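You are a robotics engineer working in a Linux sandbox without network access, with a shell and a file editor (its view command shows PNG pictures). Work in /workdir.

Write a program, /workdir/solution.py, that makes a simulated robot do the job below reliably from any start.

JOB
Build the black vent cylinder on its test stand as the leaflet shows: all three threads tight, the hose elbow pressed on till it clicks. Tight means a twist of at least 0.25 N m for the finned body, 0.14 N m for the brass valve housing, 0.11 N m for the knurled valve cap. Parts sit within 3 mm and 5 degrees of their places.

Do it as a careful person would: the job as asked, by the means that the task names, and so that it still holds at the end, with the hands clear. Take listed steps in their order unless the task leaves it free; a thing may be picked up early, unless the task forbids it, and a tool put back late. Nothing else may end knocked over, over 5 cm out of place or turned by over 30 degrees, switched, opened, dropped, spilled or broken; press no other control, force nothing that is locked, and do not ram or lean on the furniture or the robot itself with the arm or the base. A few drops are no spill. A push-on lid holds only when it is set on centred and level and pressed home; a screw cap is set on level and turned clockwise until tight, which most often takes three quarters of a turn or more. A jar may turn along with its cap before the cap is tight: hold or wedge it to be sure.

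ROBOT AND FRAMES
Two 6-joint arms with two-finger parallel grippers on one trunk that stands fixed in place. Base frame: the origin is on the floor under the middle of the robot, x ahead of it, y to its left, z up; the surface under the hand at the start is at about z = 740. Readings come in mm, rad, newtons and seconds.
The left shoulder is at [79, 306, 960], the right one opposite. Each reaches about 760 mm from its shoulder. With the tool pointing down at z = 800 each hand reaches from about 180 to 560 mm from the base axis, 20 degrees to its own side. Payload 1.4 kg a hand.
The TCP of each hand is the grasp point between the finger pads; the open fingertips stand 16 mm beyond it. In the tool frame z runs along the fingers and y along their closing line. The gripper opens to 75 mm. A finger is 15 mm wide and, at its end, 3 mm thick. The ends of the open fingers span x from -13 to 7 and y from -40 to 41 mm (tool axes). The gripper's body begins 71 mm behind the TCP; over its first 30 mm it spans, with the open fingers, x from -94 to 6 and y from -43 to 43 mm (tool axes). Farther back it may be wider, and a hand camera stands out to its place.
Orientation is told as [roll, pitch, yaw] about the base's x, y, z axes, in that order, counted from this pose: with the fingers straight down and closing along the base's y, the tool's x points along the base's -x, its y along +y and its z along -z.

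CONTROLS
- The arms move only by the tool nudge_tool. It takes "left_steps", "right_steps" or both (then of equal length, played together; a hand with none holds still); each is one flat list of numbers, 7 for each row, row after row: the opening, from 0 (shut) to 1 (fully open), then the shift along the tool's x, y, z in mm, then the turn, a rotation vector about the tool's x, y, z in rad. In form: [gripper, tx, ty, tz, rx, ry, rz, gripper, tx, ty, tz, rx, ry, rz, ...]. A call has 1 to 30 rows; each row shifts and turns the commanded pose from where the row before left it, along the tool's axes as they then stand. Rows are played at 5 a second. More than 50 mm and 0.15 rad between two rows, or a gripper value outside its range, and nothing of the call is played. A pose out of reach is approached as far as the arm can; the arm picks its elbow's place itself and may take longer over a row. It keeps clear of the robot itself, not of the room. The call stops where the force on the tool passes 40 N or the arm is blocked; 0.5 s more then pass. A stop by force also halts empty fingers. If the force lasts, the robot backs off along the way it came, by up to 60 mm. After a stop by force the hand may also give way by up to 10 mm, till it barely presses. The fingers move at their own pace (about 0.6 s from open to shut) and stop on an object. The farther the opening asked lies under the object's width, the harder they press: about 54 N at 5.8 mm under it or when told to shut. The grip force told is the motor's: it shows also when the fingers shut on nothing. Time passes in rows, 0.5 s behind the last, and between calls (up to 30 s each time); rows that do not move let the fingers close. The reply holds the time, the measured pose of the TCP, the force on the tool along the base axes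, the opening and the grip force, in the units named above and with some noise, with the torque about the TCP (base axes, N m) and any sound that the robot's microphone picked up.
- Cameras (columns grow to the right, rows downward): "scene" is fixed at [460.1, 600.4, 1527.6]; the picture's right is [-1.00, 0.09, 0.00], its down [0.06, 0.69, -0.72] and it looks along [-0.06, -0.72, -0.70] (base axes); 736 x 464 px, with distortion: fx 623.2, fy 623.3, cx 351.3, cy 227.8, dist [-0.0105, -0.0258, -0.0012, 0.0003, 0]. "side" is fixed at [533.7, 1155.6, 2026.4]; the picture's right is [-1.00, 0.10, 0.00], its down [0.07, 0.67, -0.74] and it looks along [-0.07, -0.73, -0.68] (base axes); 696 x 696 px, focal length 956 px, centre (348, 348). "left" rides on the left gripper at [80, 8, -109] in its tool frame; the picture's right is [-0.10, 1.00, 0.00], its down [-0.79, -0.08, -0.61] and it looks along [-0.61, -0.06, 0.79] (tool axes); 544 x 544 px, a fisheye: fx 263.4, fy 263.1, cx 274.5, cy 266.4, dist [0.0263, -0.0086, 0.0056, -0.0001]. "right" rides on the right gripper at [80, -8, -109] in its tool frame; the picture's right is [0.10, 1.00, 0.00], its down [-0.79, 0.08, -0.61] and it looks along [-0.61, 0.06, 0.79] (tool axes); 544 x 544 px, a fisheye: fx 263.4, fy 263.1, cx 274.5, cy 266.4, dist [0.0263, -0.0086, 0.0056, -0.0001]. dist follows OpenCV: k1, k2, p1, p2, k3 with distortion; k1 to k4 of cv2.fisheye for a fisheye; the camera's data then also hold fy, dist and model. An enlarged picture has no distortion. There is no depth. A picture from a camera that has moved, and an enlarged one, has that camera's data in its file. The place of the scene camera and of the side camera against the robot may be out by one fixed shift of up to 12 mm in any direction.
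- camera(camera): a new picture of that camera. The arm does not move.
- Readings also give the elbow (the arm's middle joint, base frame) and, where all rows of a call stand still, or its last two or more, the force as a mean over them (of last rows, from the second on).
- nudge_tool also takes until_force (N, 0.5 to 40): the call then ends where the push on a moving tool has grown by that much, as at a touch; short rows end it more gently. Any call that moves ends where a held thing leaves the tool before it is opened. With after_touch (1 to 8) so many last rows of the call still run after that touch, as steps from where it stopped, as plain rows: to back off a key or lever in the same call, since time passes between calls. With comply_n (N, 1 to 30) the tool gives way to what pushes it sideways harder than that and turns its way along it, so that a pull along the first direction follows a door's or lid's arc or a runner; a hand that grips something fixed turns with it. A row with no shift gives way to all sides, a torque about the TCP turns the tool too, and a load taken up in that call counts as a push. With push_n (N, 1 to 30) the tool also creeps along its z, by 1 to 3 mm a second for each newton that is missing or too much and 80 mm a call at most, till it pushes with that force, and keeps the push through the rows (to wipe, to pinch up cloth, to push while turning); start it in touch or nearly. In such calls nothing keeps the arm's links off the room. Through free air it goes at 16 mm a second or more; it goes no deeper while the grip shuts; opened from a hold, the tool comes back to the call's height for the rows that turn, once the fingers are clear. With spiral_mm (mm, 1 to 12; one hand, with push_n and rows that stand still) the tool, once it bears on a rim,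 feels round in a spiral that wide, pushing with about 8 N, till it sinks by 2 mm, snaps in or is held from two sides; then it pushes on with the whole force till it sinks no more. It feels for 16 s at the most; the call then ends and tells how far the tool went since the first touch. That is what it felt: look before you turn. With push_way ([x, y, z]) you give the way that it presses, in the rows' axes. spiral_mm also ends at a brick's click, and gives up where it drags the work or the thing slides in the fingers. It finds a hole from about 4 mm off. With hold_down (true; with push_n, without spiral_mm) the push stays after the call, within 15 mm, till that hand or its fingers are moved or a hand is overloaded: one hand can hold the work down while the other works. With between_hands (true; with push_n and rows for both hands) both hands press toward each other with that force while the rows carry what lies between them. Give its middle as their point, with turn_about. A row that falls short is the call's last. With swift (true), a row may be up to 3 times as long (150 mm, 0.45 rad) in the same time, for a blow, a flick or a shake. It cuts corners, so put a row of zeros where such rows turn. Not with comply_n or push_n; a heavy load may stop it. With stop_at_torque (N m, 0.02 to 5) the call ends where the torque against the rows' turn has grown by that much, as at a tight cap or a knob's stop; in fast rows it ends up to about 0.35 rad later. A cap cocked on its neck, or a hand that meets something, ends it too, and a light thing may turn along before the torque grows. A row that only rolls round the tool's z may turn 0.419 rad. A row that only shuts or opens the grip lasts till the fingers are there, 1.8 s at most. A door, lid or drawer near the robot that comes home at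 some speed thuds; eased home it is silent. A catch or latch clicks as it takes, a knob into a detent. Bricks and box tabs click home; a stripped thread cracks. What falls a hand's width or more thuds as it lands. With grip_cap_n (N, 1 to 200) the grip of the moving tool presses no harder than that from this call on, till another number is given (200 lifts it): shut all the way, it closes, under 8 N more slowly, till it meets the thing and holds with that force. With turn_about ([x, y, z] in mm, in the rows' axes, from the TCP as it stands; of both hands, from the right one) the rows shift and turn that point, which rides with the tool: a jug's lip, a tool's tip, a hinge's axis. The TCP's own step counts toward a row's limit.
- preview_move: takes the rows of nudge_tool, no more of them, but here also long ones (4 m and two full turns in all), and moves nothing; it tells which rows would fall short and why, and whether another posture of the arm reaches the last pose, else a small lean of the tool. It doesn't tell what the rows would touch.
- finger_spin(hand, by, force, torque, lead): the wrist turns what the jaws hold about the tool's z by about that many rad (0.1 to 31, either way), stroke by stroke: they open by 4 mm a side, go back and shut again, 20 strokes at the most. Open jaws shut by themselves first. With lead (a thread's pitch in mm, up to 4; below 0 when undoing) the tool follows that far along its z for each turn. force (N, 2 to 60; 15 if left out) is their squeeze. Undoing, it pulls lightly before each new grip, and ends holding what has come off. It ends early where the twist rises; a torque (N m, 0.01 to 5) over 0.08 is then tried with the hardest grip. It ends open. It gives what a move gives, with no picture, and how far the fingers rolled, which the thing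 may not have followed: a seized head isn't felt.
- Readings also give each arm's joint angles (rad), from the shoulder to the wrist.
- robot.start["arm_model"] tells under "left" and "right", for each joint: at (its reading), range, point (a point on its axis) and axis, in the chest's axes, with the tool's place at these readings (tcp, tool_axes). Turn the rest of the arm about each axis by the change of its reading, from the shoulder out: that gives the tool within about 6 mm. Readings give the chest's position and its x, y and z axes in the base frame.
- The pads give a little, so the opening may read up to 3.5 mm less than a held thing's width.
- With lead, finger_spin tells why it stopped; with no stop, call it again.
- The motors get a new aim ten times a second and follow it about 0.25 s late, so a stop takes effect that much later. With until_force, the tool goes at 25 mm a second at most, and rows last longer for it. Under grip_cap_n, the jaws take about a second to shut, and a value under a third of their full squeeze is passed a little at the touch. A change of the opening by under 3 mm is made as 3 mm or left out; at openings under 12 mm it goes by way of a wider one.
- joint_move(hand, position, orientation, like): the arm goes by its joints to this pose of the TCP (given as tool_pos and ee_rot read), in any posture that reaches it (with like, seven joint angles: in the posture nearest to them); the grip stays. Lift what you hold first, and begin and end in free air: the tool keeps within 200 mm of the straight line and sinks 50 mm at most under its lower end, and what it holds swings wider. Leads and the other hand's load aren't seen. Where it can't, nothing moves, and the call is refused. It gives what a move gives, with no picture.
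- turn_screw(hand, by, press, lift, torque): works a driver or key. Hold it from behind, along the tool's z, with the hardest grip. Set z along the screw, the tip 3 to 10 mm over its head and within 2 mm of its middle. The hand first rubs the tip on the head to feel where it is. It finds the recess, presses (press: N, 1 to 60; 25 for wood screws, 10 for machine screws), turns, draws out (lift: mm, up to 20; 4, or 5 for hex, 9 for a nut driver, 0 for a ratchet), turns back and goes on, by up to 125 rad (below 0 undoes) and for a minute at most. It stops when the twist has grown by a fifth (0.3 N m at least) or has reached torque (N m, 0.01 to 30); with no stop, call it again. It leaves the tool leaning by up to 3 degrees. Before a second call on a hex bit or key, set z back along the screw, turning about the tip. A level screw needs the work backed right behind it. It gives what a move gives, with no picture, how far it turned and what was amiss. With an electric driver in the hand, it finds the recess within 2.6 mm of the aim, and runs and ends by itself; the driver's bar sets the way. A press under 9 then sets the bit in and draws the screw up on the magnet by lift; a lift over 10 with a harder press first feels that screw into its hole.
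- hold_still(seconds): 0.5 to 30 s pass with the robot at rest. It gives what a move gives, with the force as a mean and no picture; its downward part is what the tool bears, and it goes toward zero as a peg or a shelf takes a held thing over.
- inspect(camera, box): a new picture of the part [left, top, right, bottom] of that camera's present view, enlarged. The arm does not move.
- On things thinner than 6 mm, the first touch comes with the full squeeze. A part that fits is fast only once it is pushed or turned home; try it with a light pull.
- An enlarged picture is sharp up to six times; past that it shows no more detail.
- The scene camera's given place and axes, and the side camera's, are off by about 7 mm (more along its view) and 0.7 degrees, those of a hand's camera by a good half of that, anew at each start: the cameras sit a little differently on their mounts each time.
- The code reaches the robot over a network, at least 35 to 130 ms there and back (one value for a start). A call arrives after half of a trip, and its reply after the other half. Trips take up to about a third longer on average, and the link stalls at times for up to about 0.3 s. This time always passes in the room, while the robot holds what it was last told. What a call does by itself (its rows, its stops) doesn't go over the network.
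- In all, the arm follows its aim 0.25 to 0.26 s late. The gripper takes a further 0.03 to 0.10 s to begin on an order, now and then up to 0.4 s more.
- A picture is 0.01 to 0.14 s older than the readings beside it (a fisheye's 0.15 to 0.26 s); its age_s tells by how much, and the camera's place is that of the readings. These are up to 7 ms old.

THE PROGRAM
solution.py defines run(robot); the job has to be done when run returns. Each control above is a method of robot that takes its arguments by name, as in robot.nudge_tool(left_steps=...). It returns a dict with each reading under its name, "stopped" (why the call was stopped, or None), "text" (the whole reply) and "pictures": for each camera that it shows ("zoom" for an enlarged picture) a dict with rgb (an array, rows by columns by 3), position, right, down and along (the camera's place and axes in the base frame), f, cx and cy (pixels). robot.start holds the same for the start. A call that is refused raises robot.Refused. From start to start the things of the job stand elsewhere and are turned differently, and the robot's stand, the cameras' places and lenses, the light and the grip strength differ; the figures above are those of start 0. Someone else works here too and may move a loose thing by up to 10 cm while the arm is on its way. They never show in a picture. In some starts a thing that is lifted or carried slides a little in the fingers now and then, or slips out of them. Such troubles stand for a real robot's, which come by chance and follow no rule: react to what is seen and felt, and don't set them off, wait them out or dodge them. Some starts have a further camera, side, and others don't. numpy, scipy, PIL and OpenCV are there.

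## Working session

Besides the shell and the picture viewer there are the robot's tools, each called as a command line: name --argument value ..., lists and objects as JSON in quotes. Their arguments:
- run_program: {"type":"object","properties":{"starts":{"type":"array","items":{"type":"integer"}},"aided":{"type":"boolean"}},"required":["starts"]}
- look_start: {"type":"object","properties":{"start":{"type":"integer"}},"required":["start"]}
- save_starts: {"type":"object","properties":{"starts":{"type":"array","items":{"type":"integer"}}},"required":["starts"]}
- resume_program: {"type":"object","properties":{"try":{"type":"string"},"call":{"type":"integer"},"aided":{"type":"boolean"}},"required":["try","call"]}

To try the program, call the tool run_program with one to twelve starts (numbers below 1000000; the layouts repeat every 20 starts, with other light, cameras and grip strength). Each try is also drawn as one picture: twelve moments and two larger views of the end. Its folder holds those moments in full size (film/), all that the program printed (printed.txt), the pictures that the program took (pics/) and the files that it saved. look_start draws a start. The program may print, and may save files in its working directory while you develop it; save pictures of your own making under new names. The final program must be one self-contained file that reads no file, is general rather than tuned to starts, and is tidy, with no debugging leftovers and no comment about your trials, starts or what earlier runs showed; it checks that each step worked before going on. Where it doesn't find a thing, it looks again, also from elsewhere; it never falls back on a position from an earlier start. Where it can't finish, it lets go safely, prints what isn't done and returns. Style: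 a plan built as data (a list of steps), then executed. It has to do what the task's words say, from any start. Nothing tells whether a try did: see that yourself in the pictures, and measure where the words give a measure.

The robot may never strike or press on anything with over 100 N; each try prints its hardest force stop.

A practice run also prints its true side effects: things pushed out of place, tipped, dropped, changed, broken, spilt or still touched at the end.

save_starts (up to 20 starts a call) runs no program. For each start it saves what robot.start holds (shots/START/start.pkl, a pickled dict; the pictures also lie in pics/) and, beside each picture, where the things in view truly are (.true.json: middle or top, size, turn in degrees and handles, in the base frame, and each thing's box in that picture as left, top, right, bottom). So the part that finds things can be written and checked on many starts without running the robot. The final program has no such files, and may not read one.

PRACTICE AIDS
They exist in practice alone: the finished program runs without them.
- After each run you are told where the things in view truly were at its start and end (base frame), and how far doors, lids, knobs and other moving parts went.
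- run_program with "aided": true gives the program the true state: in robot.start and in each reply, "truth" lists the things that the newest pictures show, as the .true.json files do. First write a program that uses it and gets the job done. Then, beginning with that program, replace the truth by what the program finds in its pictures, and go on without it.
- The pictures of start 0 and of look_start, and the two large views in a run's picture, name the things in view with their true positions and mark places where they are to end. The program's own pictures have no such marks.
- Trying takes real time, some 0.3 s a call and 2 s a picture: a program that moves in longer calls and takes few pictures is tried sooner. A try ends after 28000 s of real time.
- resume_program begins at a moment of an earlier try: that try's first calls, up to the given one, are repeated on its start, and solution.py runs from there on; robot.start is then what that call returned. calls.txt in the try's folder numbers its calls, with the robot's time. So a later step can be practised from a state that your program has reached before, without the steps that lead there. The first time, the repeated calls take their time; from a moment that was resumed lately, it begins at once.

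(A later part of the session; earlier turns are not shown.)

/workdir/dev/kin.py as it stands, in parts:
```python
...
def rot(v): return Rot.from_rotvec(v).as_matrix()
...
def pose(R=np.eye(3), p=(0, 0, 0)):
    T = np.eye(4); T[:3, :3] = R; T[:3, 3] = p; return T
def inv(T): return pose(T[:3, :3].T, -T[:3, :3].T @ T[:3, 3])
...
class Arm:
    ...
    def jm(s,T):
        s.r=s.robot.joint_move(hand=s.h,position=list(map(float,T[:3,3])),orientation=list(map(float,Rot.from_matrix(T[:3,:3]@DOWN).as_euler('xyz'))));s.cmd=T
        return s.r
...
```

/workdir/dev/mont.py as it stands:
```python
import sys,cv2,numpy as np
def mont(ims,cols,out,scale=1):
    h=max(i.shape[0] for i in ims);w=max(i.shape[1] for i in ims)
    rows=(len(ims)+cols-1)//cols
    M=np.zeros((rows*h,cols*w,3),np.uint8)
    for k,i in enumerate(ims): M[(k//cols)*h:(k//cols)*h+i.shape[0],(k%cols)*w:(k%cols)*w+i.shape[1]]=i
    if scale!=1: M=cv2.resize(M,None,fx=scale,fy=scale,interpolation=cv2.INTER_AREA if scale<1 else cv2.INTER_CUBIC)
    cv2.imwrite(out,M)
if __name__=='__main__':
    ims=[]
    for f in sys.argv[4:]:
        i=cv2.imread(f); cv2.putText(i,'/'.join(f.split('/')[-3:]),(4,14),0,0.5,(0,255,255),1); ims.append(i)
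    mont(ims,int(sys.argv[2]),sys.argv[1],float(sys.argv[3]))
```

View /workdir/tmp/a.png

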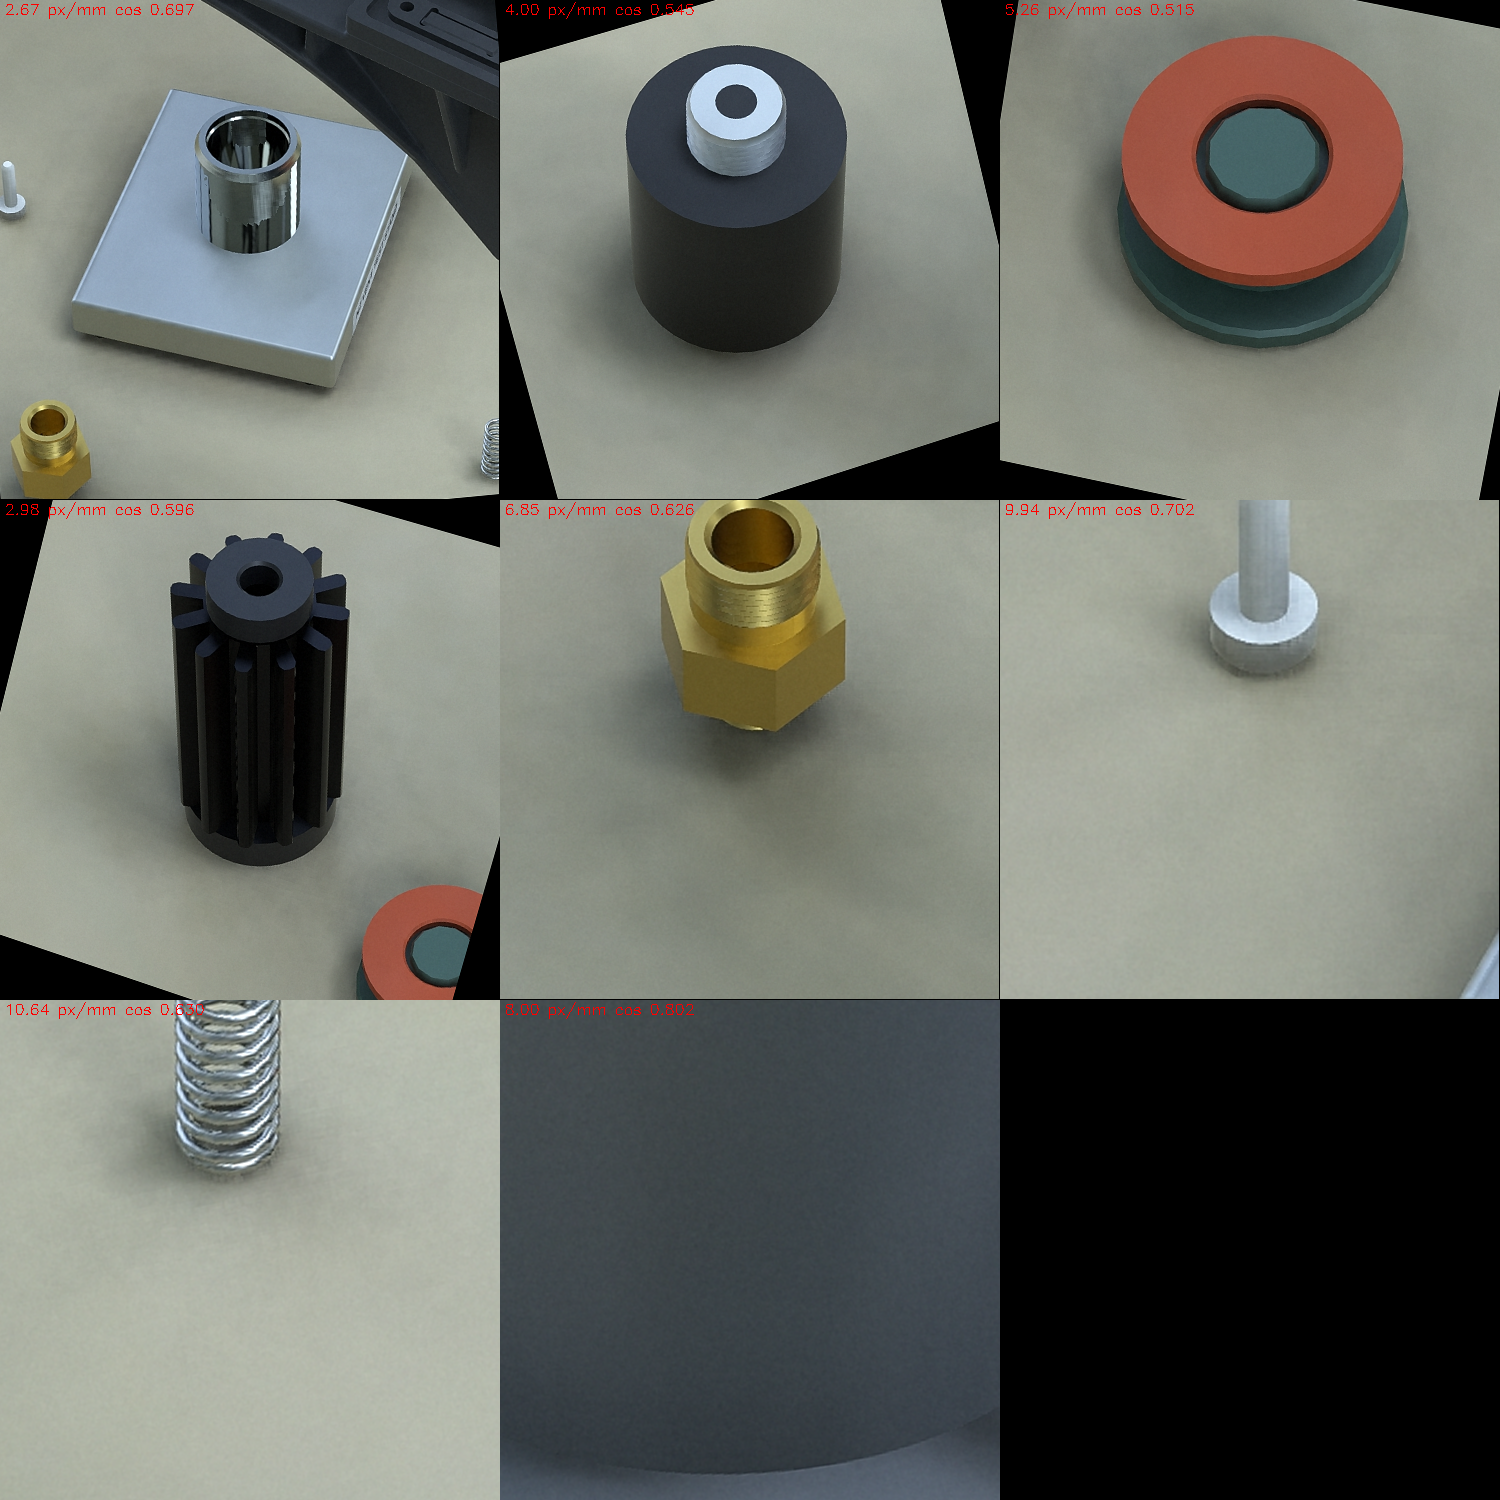

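View /workdir/tmp/b.png

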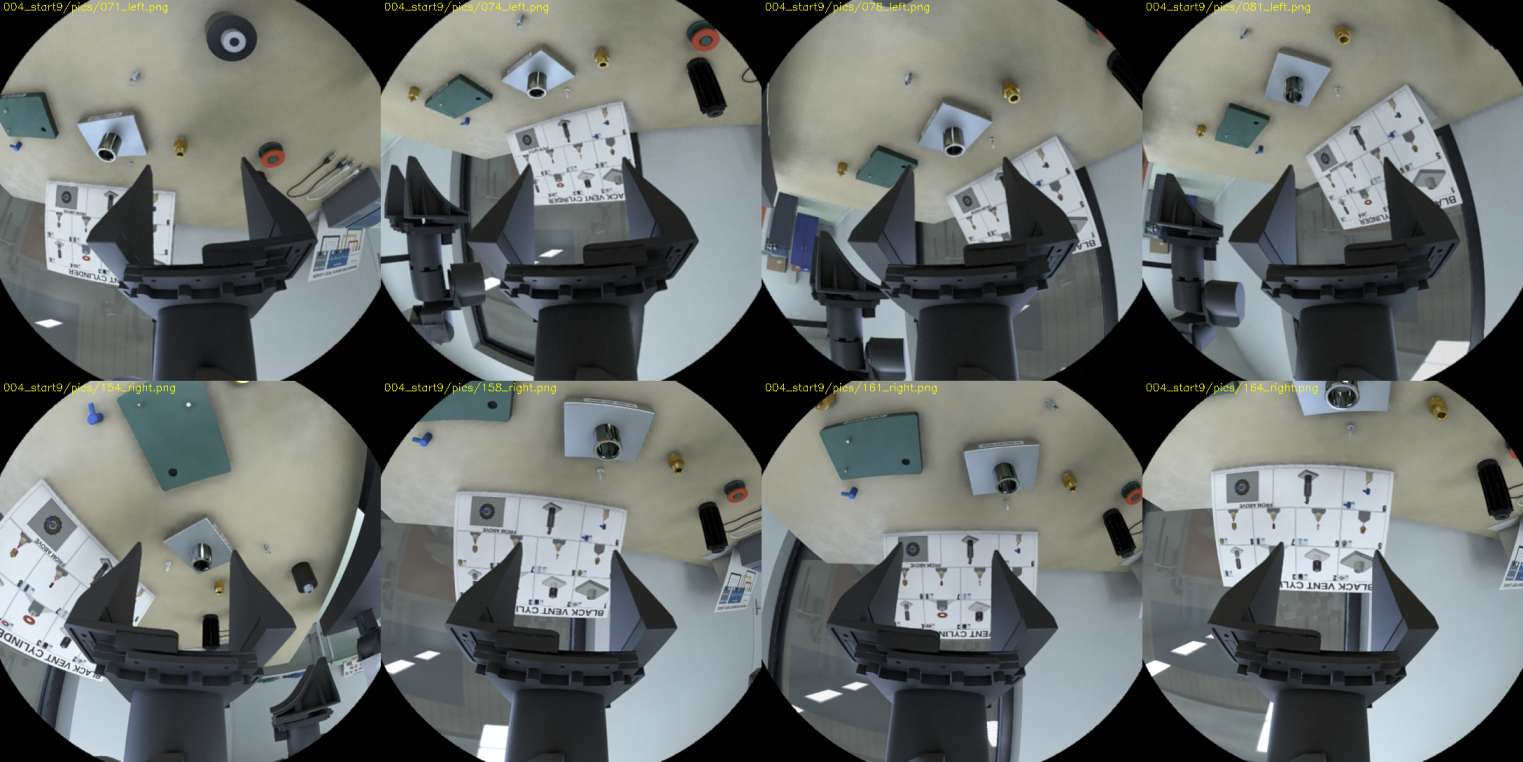

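```bash
cd /workdir; cat > dev/vis.py <<'E'
import cv2, numpy as np
from kin import *
def unit(v): return v / np.linalg.norm(v, axis=-1, keepdims=True)
def apply(T, P): return np.asarray(P, float) @ T[:3, :3].T + T[:3, 3]

class View:
    def __init__(s, pic):
        s.rgb = np.asarray(pic['rgb']); s.size = np.array(s.rgb.shape[1::-1])
        s.f = np.array([pic['f'], pic.get('fy', pic['f'])]); s.c = np.array([pic['cx'], pic['cy']]) - .5
        s.model = pic.get('model'); s.dist = pic.get('dist')
        u, _, vt = np.linalg.svd(np.array([pic['right'], pic['down'], pic['along']]).T)
        s.told = pose(u @ vt, pic['position']); s.T = s.told; s.levels = {}
    def project(s, P):
        k = s.dist
        if s.model == 'fisheye':
            r = np.hypot(P[..., 0], P[..., 1]) + 1e-9; a = np.arctan2(r, P[..., 2]); b = a * a
            xy = P[..., :2] * (a * (1 + b * (k[0] + b * (k[1] + b * (k[2] + b * k[3])))) / r)[..., None]
        else:
            xy = P[..., :2] / np.maximum(P[..., 2:], 1e-3)
            if k is not None:
                x, y = xy[..., 0], xy[..., 1]; b = np.minimum(x * x + y * y, 1.2); g = 1 + b * (k[0] + b * (k[1] + b * k[4]))
                xy = np.stack([x * g + 2 * k[2] * x * y + k[3] * (b + 2 * x * x), y * g + 2 * k[3] * x * y + k[2] * (b + 2 * y * y)], -1)
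        return xy * s.f + s.c
    def inside(s, px, m=3):
        ok = np.all((px > m) & (px < s.size - 1 - m), -1)
        if s.model == 'fisheye': ok &= np.linalg.norm(px - s.c, axis=-1) < 1.1 * s.f[0] - m
        return ok
    def smooth(s, sigma):
        if sigma not in s.levels:
            s.levels[sigma] = cv2.GaussianBlur(16 * np.sqrt(s.rgb.astype(np.float32) + 10), (0, 0), sigma)
        return s.levels[sigma]

def sample(img, px):
    p = px.astype(np.float32); sh = p.shape[:-1]
    p = p.reshape(sh[0], -1, 2)
    return cv2.remap(img, p[..., 0], p[..., 1], cv2.INTER_LINEAR, borderMode=cv2.BORDER_REPLICATE).reshape(*sh, -1)

class Shape:
    def __init__(s, step):
        s.step = step; s.P = np.zeros((0, 3)); s.D = np.zeros((0, 3)); s.cones = []; s.solids = []
    def edge(s, P, D): s.P = np.vstack([s.P, P]); s.D = np.vstack([s.D, D]); return s
    def ring(s, r, z, at=(0, 0), T=np.eye(4)):
        n = max(int(6.283 * r / s.step + .37), 8); a = np.arange(n) * 2 * np.pi / n
        return s.edge(apply(T, np.c_[at[0] + r * np.cos(a), at[1] + r * np.sin(a), np.full(n, z)]), np.c_[-np.sin(a), np.cos(a), 0 * a] @ T[:3, :3].T)
    def line(s, a, b):
        a = np.array(a, float); d = np.array(b) - a; n = max(int(np.linalg.norm(d) / s.step + .37), 1)
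        return s.edge(a + (np.arange(n)[:, None] + .5) / n * d, np.tile(unit(d), (n, 1)))
    def lathe(s, prof, rings=None, T=np.eye(4), sides=True):
        for i, (r, z) in enumerate(prof):
            if rings is None or i in rings: s.ring(r, z, T=T)
        a = np.arange(20) * np.pi / 10
        planes = [[0, 0, -1, -prof[0][1]], [0, 0, 1, prof[-1][1]]]
        for (r0, z0), (r1, z1) in zip(prof, prof[1:]):
            nr, nz = unit(np.array([z1 - z0, r0 - r1], float))
            planes += np.c_[nr * np.cos(a), nr * np.sin(a), nz + 0 * a, nr * r0 * .987 + nz * z0 + 0 * a].tolist()
            n = int(np.hypot(z1 - z0, r1 - r0) / s.step * 1.5 + .37)
            if sides and n: u = (np.arange(n) + .5) / n; s.cones.append((T, r0 + u * (r1 - r0), z0 + u * (z1 - z0), nr, nz))
        planes = np.array(planes, float); n = planes[:, :3] @ T[:3, :3].T
        s.solids.append(np.c_[n, planes[:, 3] + n @ T[:3, 3]]); return s
    def prism(s, poly, z0, z1, edges='tbs'):
        poly = np.array(poly, float); planes = [[0, 0, -1, -z0], [0, 0, 1, z1]]
        for a, b in zip(poly, np.roll(poly, -1, 0)):
            if 'b' in edges: s.line([*a, z0], [*b, z0])
            if 't' in edges: s.line([*a, z1], [*b, z1])
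            if 's' in edges: s.line([*a, z0], [*a, z1])
            n = unit(np.array([b[1] - a[1], a[0] - b[0]])); planes.append([*n, 0, n @ a])
        s.solids.append(np.array(planes, float)); return s
    def hides(s, eye, P, grow=-.1):
        hid = np.zeros(len(P), bool); d = eye - P
        for pl in s.solids:
            gap = pl[:, 3] + grow - P @ pl[:, :3].T; rate = d @ pl[:, :3].T + 1e-9; t = gap / rate
            hid |= np.where(rate < 0, t, 0).max(1) < np.where(rate > 0, t, 1).min(1).clip(max=1)
        return hid
    def outline(s, eye):
        P, D = [s.P], [s.D]
        for T, r, z, nr, nz in s.cones:
            e = apply(inv(T), eye); c = (nr * r[0] + nz * (z[0] - e[2])) / (nr * np.hypot(e[0], e[1]) + 1e-9)
            if abs(c) < .98:
                for a in np.arctan2(e[1], e[0]) + np.arccos(c) * np.array([1, -1]):
                    P.append(apply(T, np.c_[r * np.cos(a), r * np.sin(a), z])); D.append(np.tile(T[:3, :3] @ [-nz * np.cos(a), -nz * np.sin(a), nr], (len(r), 1)))
        return np.vstack(P), np.vstack(D)
    def contour(s, eye):
        P, D = s.outline(eye); ok = ~s.hides(eye, P); return P[ok], D[ok]

def trace(view, shape, M, blockers=()):
    """visible model points, pixels, normals; M = object in camera; blockers = (shape, pose in camera, grow)"""
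    P, D = shape.contour(inv(M)[:3, 3]); C = apply(M, P); px = view.project(C); ok = view.inside(px)
    for b, B, grow in blockers:
        Bi = inv(B); ok &= ~b.hides(Bi[:3, 3], apply(Bi, C), grow)
    t = unit(view.project(apply(M, P + .05 * D)) - px + 1e-12)
    return P[ok], px[ok], np.c_[-t[ok, 1], t[ok, 0]]

def seek_edges(view, px, n, reach):
    sigma = .7 if reach < 5 else 1.4 if reach < 10 else 2.5
    h = max(sigma * .7, .5); k = int(reach / h) + 2; off = np.arange(-k, k + 1) * h
    t = np.c_[n[:, 1], -n[:, 0]]; img = view.smooth(sigma)
    g = px[:, None, :] + off[None, :, None] * n[:, None, :]
    a, b, c = (sample(img, g + w * sigma * 1.5 * t[:, None, :]) for w in (-1, 0, 1))
    v = (a + b + c) / 3
    across = np.linalg.norm(v[:, 2:] - v[:, :-2], axis=2) / (2 * h) * sigma / .7
    along = np.linalg.norm((a - c)[:, 1:-1], axis=2) / (3 * .7)
    m = across[:, 1:-1]; peak = (m >= across[:, 2:]) & (m > across[:, :-2]); o = off[2:-2]
    strength = m * m / (m * m + 6 + 4 * along[:, 1:-1] ** 2)
    i = np.argmax(peak * strength * m ** .3 * np.exp(-(o / reach) ** 2 * 1.5), 1); r = np.arange(len(px))
    l, c0, u = across[r, i], across[r, i + 1], across[r, i + 2]
    return o[i] + h * np.clip(.5 * (l - u) / np.minimum(l - 2 * c0 + u, -1e-6), -.5, .5), strength[r, i] * peak[r, i]

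def field(view, shrink):
    key = ('field', shrink)
    if key not in view.levels:
        img = view.smooth(.7) if shrink == 1 else cv2.GaussianBlur(cv2.resize(view.smooth(.7), None, fx=1 / shrink, fy=1 / shrink, interpolation=cv2.INTER_AREA), (0, 0), .5)
        gx, gy = cv2.Scharr(img, -1, 1, 0) / 32, cv2.Scharr(img, -1, 0, 1) / 32
        xx, yy, xy = (gx * gx).sum(2), (gy * gy).sum(2), (gx * gy).sum(2)
        e = xx + yy; d = .6 * e + .6 * cv2.GaussianBlur(e, (0, 0), 2) + 8
        view.levels[key] = np.dstack([(xx - yy) / d, 2 * xy / d])
    return view.levels[key]

def score_map(view, px, n, reach, shrink=1):
    F = field(view, shrink); p = np.round((px + .5) / shrink - .5).astype(int); k = int(reach / shrink) + 1
    lo = p.min(0); p -= lo; w, h = p.max(0) + 1
    tpl = np.zeros((h, w, 2), np.float32); np.add.at(tpl, (p[:, 1], p[:, 0]), np.c_[n[:, 0] ** 2 - n[:, 1] ** 2, 2 * n[:, 0] * n[:, 1]])
    crop = cv2.warpAffine(F, np.float32([[1, 0, k - lo[0]], [0, 1, k - lo[1]]]), (int(w + 2 * k), int(h + 2 * k)), flags=cv2.INTER_NEAREST)
    return cv2.matchTemplate(crop, tpl, cv2.TM_CCORR) / len(p)

def refine(items, x, sigma, reaches=(8, 5, 3, 2, 2), centre=None):
    """items: (view, shape, place(x)->M, blockers(x))"""
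    x = np.array(x, float); sigma = np.array(sigma, float); centre = np.zeros_like(x) if centre is None else centre
    for reach in reaches:
        J, E, W, idx = [], [], [], []
        for i, (view, shape, place, block) in enumerate(items):
            P, px, n = trace(view, shape, place(x), block(x))
            if len(P) < 4: continue
            e, w = seek_edges(view, px, n, reach)
            J.append(np.stack([((view.project(apply(place(x + d), P)) - px) * n).sum(1) / 1e-3 for d in np.diag(sigma * 1e-3)], 1)); E.append(e); W.append(w); idx.append(np.full(len(e), i))
        if not J: return x, np.zeros(len(items)), np.zeros((len(x), len(x)))
        J, E, W, idx = np.vstack(J), np.hstack(E), np.hstack(W), np.hstack(idx); d = np.zeros(len(x))
        for _ in range(5):
            c = max(reach / 4, .5); w = W / (1 + ((E - J @ d) / c) ** 2) ** 1.5 / max(c, 1) ** 2
            H = J.T @ (J * w[:, None]); d = np.linalg.solve(H + np.eye(len(x)), J.T @ (w * E) - (x - centre) / sigma)
        x = x + d * sigma
    good = W * np.exp(-(E - J @ d) ** 2 / 2)
    return x, np.array([good[idx == i].mean() if (idx == i).any() else 0 for i in range(len(items))]), H / np.outer(sigma, sigma)
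def moved(T, x, about=None):
    c = T[:3, 3] if about is None else about; R = rot(x[3:6])
    return pose(R @ T[:3, :3], R @ (T[:3, 3] - c) + c + x[:3])
def draw(view, items, x, up=1):
    im = cv2.resize(view.rgb[..., ::-1], None, fx=up, fy=up, interpolation=cv2.INTER_CUBIC)
    for v, shape, place, block in items:
        if v is view:
            for p in trace(v, shape, place(x), block(x))[1]: cv2.circle(im, tuple(np.round(((p + .5) * up - .5) * 8).astype(int)), 7, (255, 0, 255), -1, cv2.LINE_AA, 3)
    return im
E
cat > dev/shapes.py <<'E'
from vis import *
def rect(a, b): return [(-a, -b), (a, -b), (a, b), (-a, b)]
def ngon(r, n, ph=0): return [(r * np.cos(a), r * np.sin(a)) for a in ph + np.arange(n) * 2 * np.pi / n]
DIM = dict(
 stand=dict(a=60, b=50, z0=2., z1=17., r=19.4, rc=17.3, zc=57.5, top=60, rb=15.5),
 sleeve=dict(r=27, h=58., rs=12., zc=71., rc=11., top=72, rd=5.),
 washer=dict(r=26.5, h=4., rh=12.8),
 rest=dict(r=28., z=4., rc=27., zc=5.),
 body=dict(r=27., h=13., rf=29, wf=2.5, zf=109., rt=17.5, top=123, rh=6.6, rc=7.6, zt=110.),
 housing=dict(rs=6.3, z0=10., rx=13.86, z1=24., rt=9.7, zc=37., rc=8.9, top=38, rb=6.1, rbc=7.2, zb=37.),
 poppet=dict(r=5.4, h=5., rs=2.5, zc=25., rc=1.6, top=26),
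 spring=dict(r=4.9, top=23),
 cap=dict(r=12.8, zc=22., rc=11.4, h=23.5, rn=4., zn=32.5, rnc=2.8, top=34, rd=1.9),
 elbow=dict(r=8., zc=21., rc=6., top=23, zb=16., rb=3.8),
 board=dict(a=80, b=55, h=16., c=3., hx=-57., hy=32., hr=7.5),
)
def make(name, **d):
    globals().update({'_': 0}); D = type('D', (), {**DIM[name], **d})
    if name == 'stand': return Shape(2.5).prism(rect(D.a, D.b), D.z0, D.z1).lathe([(D.r, D.z1), (D.r, D.zc), (D.rc, D.top)]).ring(D.rb, D.top)
    if name == 'sleeve': return Shape(2).lathe([(D.r, 0), (D.r, D.h)]).lathe([(D.rs, D.h), (D.rs, D.zc), (D.rc, D.top)], rings=(0, 2)).ring(D.rd, D.top)
    if name == 'washer': return Shape(2).lathe([(D.r, 0), (D.r, D.h)]).ring(D.rh, D.h)
    if name == 'rest': return Shape(2).lathe([(D.r, 0), (D.r, D.z), (D.rc, D.zc)], rings=(0, 1))
    if name == 'body':
        s = Shape(2).lathe([(D.r, 0), (D.r, D.h)], rings=(0,)).lathe([(D.rt, D.zt), (D.rt, D.top)], rings=(1,)).ring(D.rc, D.top).lathe([(22, D.h), (22, D.zf - 3)], rings=(), sides=False)
        for a in np.arange(12) * np.pi / 6:
            R = rot([0, 0, a])[:2, :2]; poly = np.array([(18, -D.wf), (D.rf, -D.wf), (D.rf, D.wf), (18, D.wf)]) @ R.T
            s.prism(poly, D.h, D.zf, 't')
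        return s
    if name == 'housing': return Shape(1).lathe([(D.rs, 0), (D.rs, D.z0)], rings=(0,)).prism(ngon(D.rx, 6), D.z0, D.z1).lathe([(D.rt, D.z1 + 3), (D.rt, D.zc), (D.rc, D.top)], rings=(2,)).ring(D.rbc, D.top).lathe([(D.rt-1, D.z1), (D.rt-1, D.z1+3)], rings=(),sides=False)
    if name == 'poppet': return Shape(.7).lathe([(D.r, 0), (D.r, D.h)]).lathe([(D.rs, D.h), (D.rs, D.zc), (D.rc, D.top)], rings=(0, 2))
    if name == 'spring': return Shape(.7).lathe([(D.r, 0), (D.r, D.top)])
    if name == 'cap': return Shape(1).lathe([(D.r, 0), (D.r, D.zc), (D.rc, D.h)]).lathe([(D.rn, D.h), (D.rn, D.zn), (D.rnc, D.top)]).ring(D.rd, D.top)
    if name == 'elbow': return Shape(.8).lathe([(D.r, 0), (D.r, D.zc), (D.rc, D.top)]).lathe([(D.rb, 8), (D.rb, 20), (3.1, 24)], rings=(2,), T=pose(rot([0, np.pi / 2, 0]), [0, 0, D.zb]))
    if name == 'board':
        a, b, c = D.a, D.b, D.c
        return Shape(4).prism([(-a, -b + c), (-a + c, -b), (a - c, -b), (a, -b + c), (a, b - c), (a - c, b), (-a + c, b), (-a, b - c)], 0, D.h, 'tb').ring(D.hr, D.h, (D.hx, D.hy))
def true_pose(t):
    n = t['name'].split()[-1]; R = rot([0, 0, np.radians(t['yaw'])]); p = np.array([*t['centre'][:2], t['foot_top_z'][0]])
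    if n == 'elbow': p = p - R @ [8, 0, 0]
    return pose(R, p)
E
cat > dev/t1.py <<'E'
import sys,pickle;sys.path.insert(0,'dev')
from shapes import *
from mont import mont
ims=[];out=[]
for s in (0,7,9):
    st,log,zs=pickle.load(open(f'runs/004_start{s}/cal.pkl','rb'))
    tr={t['name'].split()[-1]:t for t in st['truth']}
    for cam,k,p in zs:
        v=View(p);sh=make(k);M=inv(v.T)@true_pose(tr[k]);d=np.linalg.norm(M[:3,3])
        P,px,n=trace(v,sh,M)
        if len(P)<10: continue
        shr=max(1,int(np.ptp(px,axis=0).max()/90))
        S=score_map(v,px,n,35*v.f[0]/d,shr);j,i=np.unravel_index(S.argmax(),S.shape);sft=(np.array([i,j])-S.shape[0]//2)*shr
        c=M[:3,3];c2=c+np.r_[sft/v.f*c[2],0];M[:3,3]=c2*d/np.linalg.norm(c2)
        it=[(v,sh,lambda x:moved(M,x),lambda x:())]
        x,q,H=refine(it,np.zeros(6),[10,10,15,.015,.015,.015])
        print(s,cam,k,'%.2f %.2f'%(S.max(),q[0]),end=' | ')
        out.append((s,cam,k,p,moved(M,x),q[0]))
        if s==7 and cam=='scene':
            im=draw(v,it,x,2);px=trace(v,sh,moved(M,x))[1]*2;c=(px.min(0)+px.max(0))/2;h=int(np.ptp(px,axis=0).max()*1.15)
            ims.append(cv2.resize(cv2.getRectSubPix(im,(h,h),tuple(c)),(400,400),interpolation=cv2.INTER_AREA))
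pickle.dump(out,open('tmp/fits.pkl','wb'))
mont(ims,5,'tmp/a.png')
E
python3 dev/t1.py
```

```text
0 scene stand 0.72 0.73 | 0 scene sleeve 1.02 0.93 | 0 scene washer 1.02 0.84 | 0 scene body 0.50 0.45 | 0 scene housing 0.33 0.35 | 0 scene poppet 0.91 0.80 | 0 scene spring 0.57 0.62 | 0 scene cap 0.72 0.72 | 0 scene elbow 0.87 0.78 | 0 scene board 1.04 0.93 | 0 side stand 0.67 0.63 | 0 side sleeve 1.09 0.93 | 0 side washer 1.06 0.84 | 0 side body 0.48 0.50 | 0 side housing 0.33 0.37 | 0 side poppet 0.65 0.73 | 0 side spring 0.57 0.73 | 0 side cap 0.77 0.73 | 0 side elbow 0.91 0.79 | 0 side board 1.05 0.93 | 7 scene stand 0.72 0.63 | 7 scene sleeve 0.99 0.85 | 7 scene washer 0.94 0.85 | 7 scene body 0.36 0.52 | 7 scene housing 0.39 0.40 | 7 scene poppet 0.85 0.73 | 7 scene spring 0.66 0.73 | 7 scene cap 0.78 0.76 | 7 scene elbow 0.80 0.73 | 7 scene board 0.84 0.85 | 7 side stand 0.65 0.51 | 7 side sleeve 1.07 0.90 | 7 side washer 1.05 0.82 | 7 side body 0.52 0.40 | 7 side housing 0.37 0.37 | 7 side poppet 0.85 0.77 | 7 side spring 0.24 0.29 | 7 side cap 0.29 0.39 | 7 side elbow 0.86 0.78 | 7 side board 0.72 0.77 | 9 scene stand 0.87 0.74 | 9 scene sleeve 1.07 0.89 | 9 scene washer 1.02 0.84 | 9 scene body 0.57 0.53 | 9 scene housing 0.40 0.40 | 9 scene poppet 0.72 0.74 | 9 scene spring 0.58 0.77 | 9 scene cap 0.75 0.81 | 9 scene elbow 0.89 0.78 | 9 scene board 1.03 0.93 | 9 side stand 0.67 0.53 | 9 side sleeve 1.08 0.87 | 9 side washer 1.06 0.79 | 9 side body 0.45 0.42 | 9 side housing 0.47 0.36 | 9 side poppet 0.87 0.80 | 9 side spring 0.65 0.70 | 9 side elbow 0.08 0.15 | 9 side board 0.43 0.40 | 
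```

View /workdir/tmp/a.png

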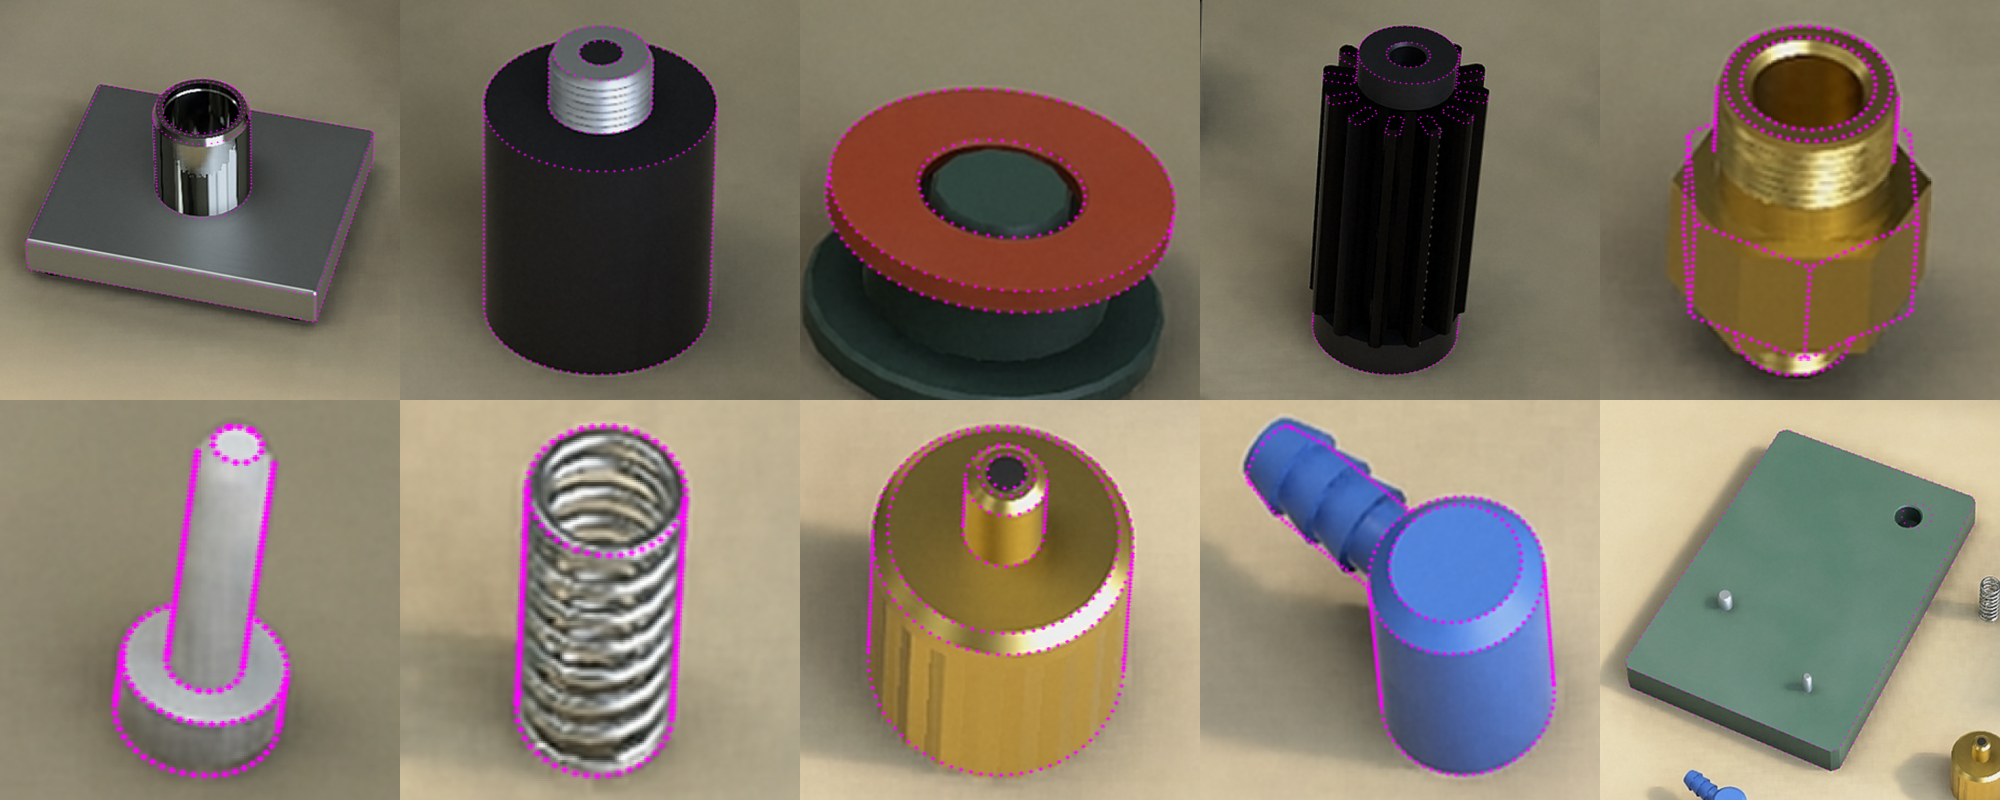

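```bash
cd /workdir; python3 - <<'E'
import re
s=open('dev/shapes.py').read()
s=s.replace("ngon(D.rx, 6)","ngon(D.rx, 6, np.pi / 6)")
s=s.replace("""            s.prism(poly, D.h, D.zf, 't')
""","""            s.prism(poly, D.h, D.zf, 't')
        s.lathe([(D.ro, D.h), (D.ro, D.zf)], rings=()).solids.pop()
""").replace("zt=110.)","zt=110., ro=28.8)")
open('dev/shapes.py','w').write(s)
E
python3 dev/t1.py >/dev/null
cat > dev/dims.py <<'E'
import sys,pickle;sys.path.insert(0,'dev')
from shapes import *
from scipy.optimize import least_squares
def fit_dims(k,obs,fixed=(),iters=(4,3,2,2,2,2)):
    """obs: list of [view,M,sigma6,blockers]"""
    names=[n for n in DIM[k] if n not in fixed];d={n:float(DIM[k][n]) for n in DIM[k]};d0=dict(d);xs=np.zeros((len(obs),6))
    for reach in iters:
        sh=make(k,**d);shs=[make(k,**{**d,n:d[n]+1e-4}) for n in names];N=len(names)+6*len(obs)
        H=np.zeros((N,N));g=np.zeros(N);Q=[]
        for i,(v,M0,sg,bl) in enumerate(obs):
            B=np.linalg.svd(M0[:3,3][None])[2][::-1].T
            pl=lambda x:moved(M0,np.r_[B@x[:3],x[3:]])
            M=pl(xs[i]);eye=inv(M)[:3,3];P,D=sh.outline(eye);px=v.project(apply(M,P));ok=~sh.hides(eye,P)&v.inside(px)
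            for b,Bm,gr in bl: Bi=inv(Bm);ok&=~b.hides(Bi[:3,3],apply(Bi@M,P),gr)
            t=unit(v.project(apply(M,P+.05*D))-px)[ok];n=np.c_[-t[:,1],t[:,0]];px=px[ok]
            e,w=seek_edges(v,px,n,reach);Q.append((w*np.exp(-e*e/2)).mean());w=w/(1+(e/(reach/3))**2)**1.5
            J=np.zeros((len(e),N))
            for j,s2 in enumerate(shs):
                P2=s2.outline(eye)[0]
                if len(P2)==len(P): J[:,j]=((v.project(apply(M,P2[ok]))-px)*n).sum(1)/1e-4
            o=len(names)+6*i
            for j in range(6): J[:,o+j]=((v.project(apply(pl(xs[i]+np.eye(6)[j]*1e-5),P[ok]))-px)*n).sum(1)/1e-5
            H+=J.T@(J*w[:,None]);g+=J.T@(w*e);H[o:o+6,o:o+6]+=np.diag(1/np.array(sg)**2);g[o:o+6]-=xs[i]/np.array(sg)**2
        H[:len(names),:len(names)]+=np.eye(len(names))*3
        dx=np.linalg.solve(H,g);xs+=dx[len(names):].reshape(-1,6)
        for j,n in enumerate(names): d[n]+=dx[j]
    print(f" {k}=dict("+', '.join(f'{n}={v:.2f}' for n,v in d.items())+'),  # q %.2f n %d'%(np.mean(Q),len(obs)))
    return d
if __name__=='__main__':
  F=pickle.load(open('tmp/fits.pkl','rb'));obs={}
  for s in (0,7,9):
    st=pickle.load(open(f'runs/004_start{s}/cal.pkl','rb'))[0];tr={t['name'].split()[-1]:true_pose(t) for t in st['truth'] if 'yaw' in t}
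    for cam in ('scene','side'):
        L=[f for f in F if f[:2]==(s,cam) and f[5]>.5];T0=View(L[0][3]).T
        def res(x): 
            C=inv(moved(T0,x));return np.r_[np.ravel([(unit((C@tr[f[2]])[:3,3])-unit(f[4][:3,3]))*1200/.4 for f in L]),x[:3]/8,x[3:]/.015]
        r=least_squares(res,np.zeros(6),loss='soft_l1',x_scale=[1,1,1,.001,.001,.001]);print('#',s,cam,r.x[:3].round(1),np.degrees(r.x[3:]).round(2),np.abs(r.fun[:-6]).max()*.4)
        C=inv(moved(T0,r.x))
        for f in L:
            M=C@tr[f[2]];M[:3,3]=unit(f[4][:3,3])*np.linalg.norm(M[:3,3]);obs.setdefault(f[2],[]).append([View(f[3]),M,[3,3,.3,.001,.001,.001],()])
  for k in obs: fit_dims(k,obs[k],iters=(6,6,4,4,3,3,2,2,2,2))
E
time python3 dev/dims.py
```

```text
# 0 scene [ 4.7  0.8 -2.6] [0.7  0.07 0.12] 1.6434789138434713
# 0 side [-0.   0.5 -6.6] [ 0.01 -0.02 -0.07] 0.775271707253411
# 7 scene [ 8.4 -2.1 -8.9] [-0.03 -0.65  0.46] 1.4827269032182406
# 7 side [-1.2  2.8 -3.2] [-0.26  0.03  0.17] 0.8824031669962873
# 9 scene [ -2.4   2.9 -10.4] [ 0.07 -0.09  0.49] 4.615143202201621
# 9 side [ -3.6   1.8 -11.9] [0.39 0.35 0.25] 1.1030318042385912
 stand=dict(a=59.67, b=49.49, z0=1.65, z1=16.79, r=19.42, rc=16.88, zc=55.41, top=59.45, rb=16.19),  # q 0.65 n 6
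 sleeve=dict(r=26.73, h=57.93, rs=11.98, zc=70.58, rc=11.01, top=72.01, rd=4.97),  # q 0.93 n 6
 washer=dict(r=26.46, h=4.06, rh=12.53),  # q 0.83 n 6
 body=dict(r=26.72, h=13.00, rf=28.77, wf=1.79, zf=107.63, rt=16.96, top=122.86, rh=6.60, rc=7.27, zt=110.00, ro=28.38),  # q 0.55 n 4
 housing=dict(rs=5.96, z0=9.18, rx=13.94, z1=23.23, rt=9.67, zc=36.74, rc=9.21, top=37.24, rb=6.10, rbc=6.90, zb=37.00),  # q 0.86 n 6
 poppet=dict(r=5.42, h=5.75, rs=2.47, zc=25.24, rc=1.61, top=26.75),  # q 0.75 n 6
 spring=dict(r=4.91, top=21.91),  # q 0.72 n 5
 cap=dict(r=12.97, zc=22.73, rc=11.46, h=24.29, rn=3.97, zn=33.23, rnc=1.98, top=34.38, rd=1.98),  # q 0.81 n 4
 elbow=dict(r=7.94, zc=21.01, rc=5.99, top=23.09, zb=16.66, rb=4.22),  # q 0.80 n 5
 board=dict(a=79.98, b=55.07, h=15.89, c=3.07, hx=-56.99, hy=31.19, hr=7.10),  # q 0.88 n 5
real	0m2.909s
user	0m2.648s
sys	0m0.441s
```

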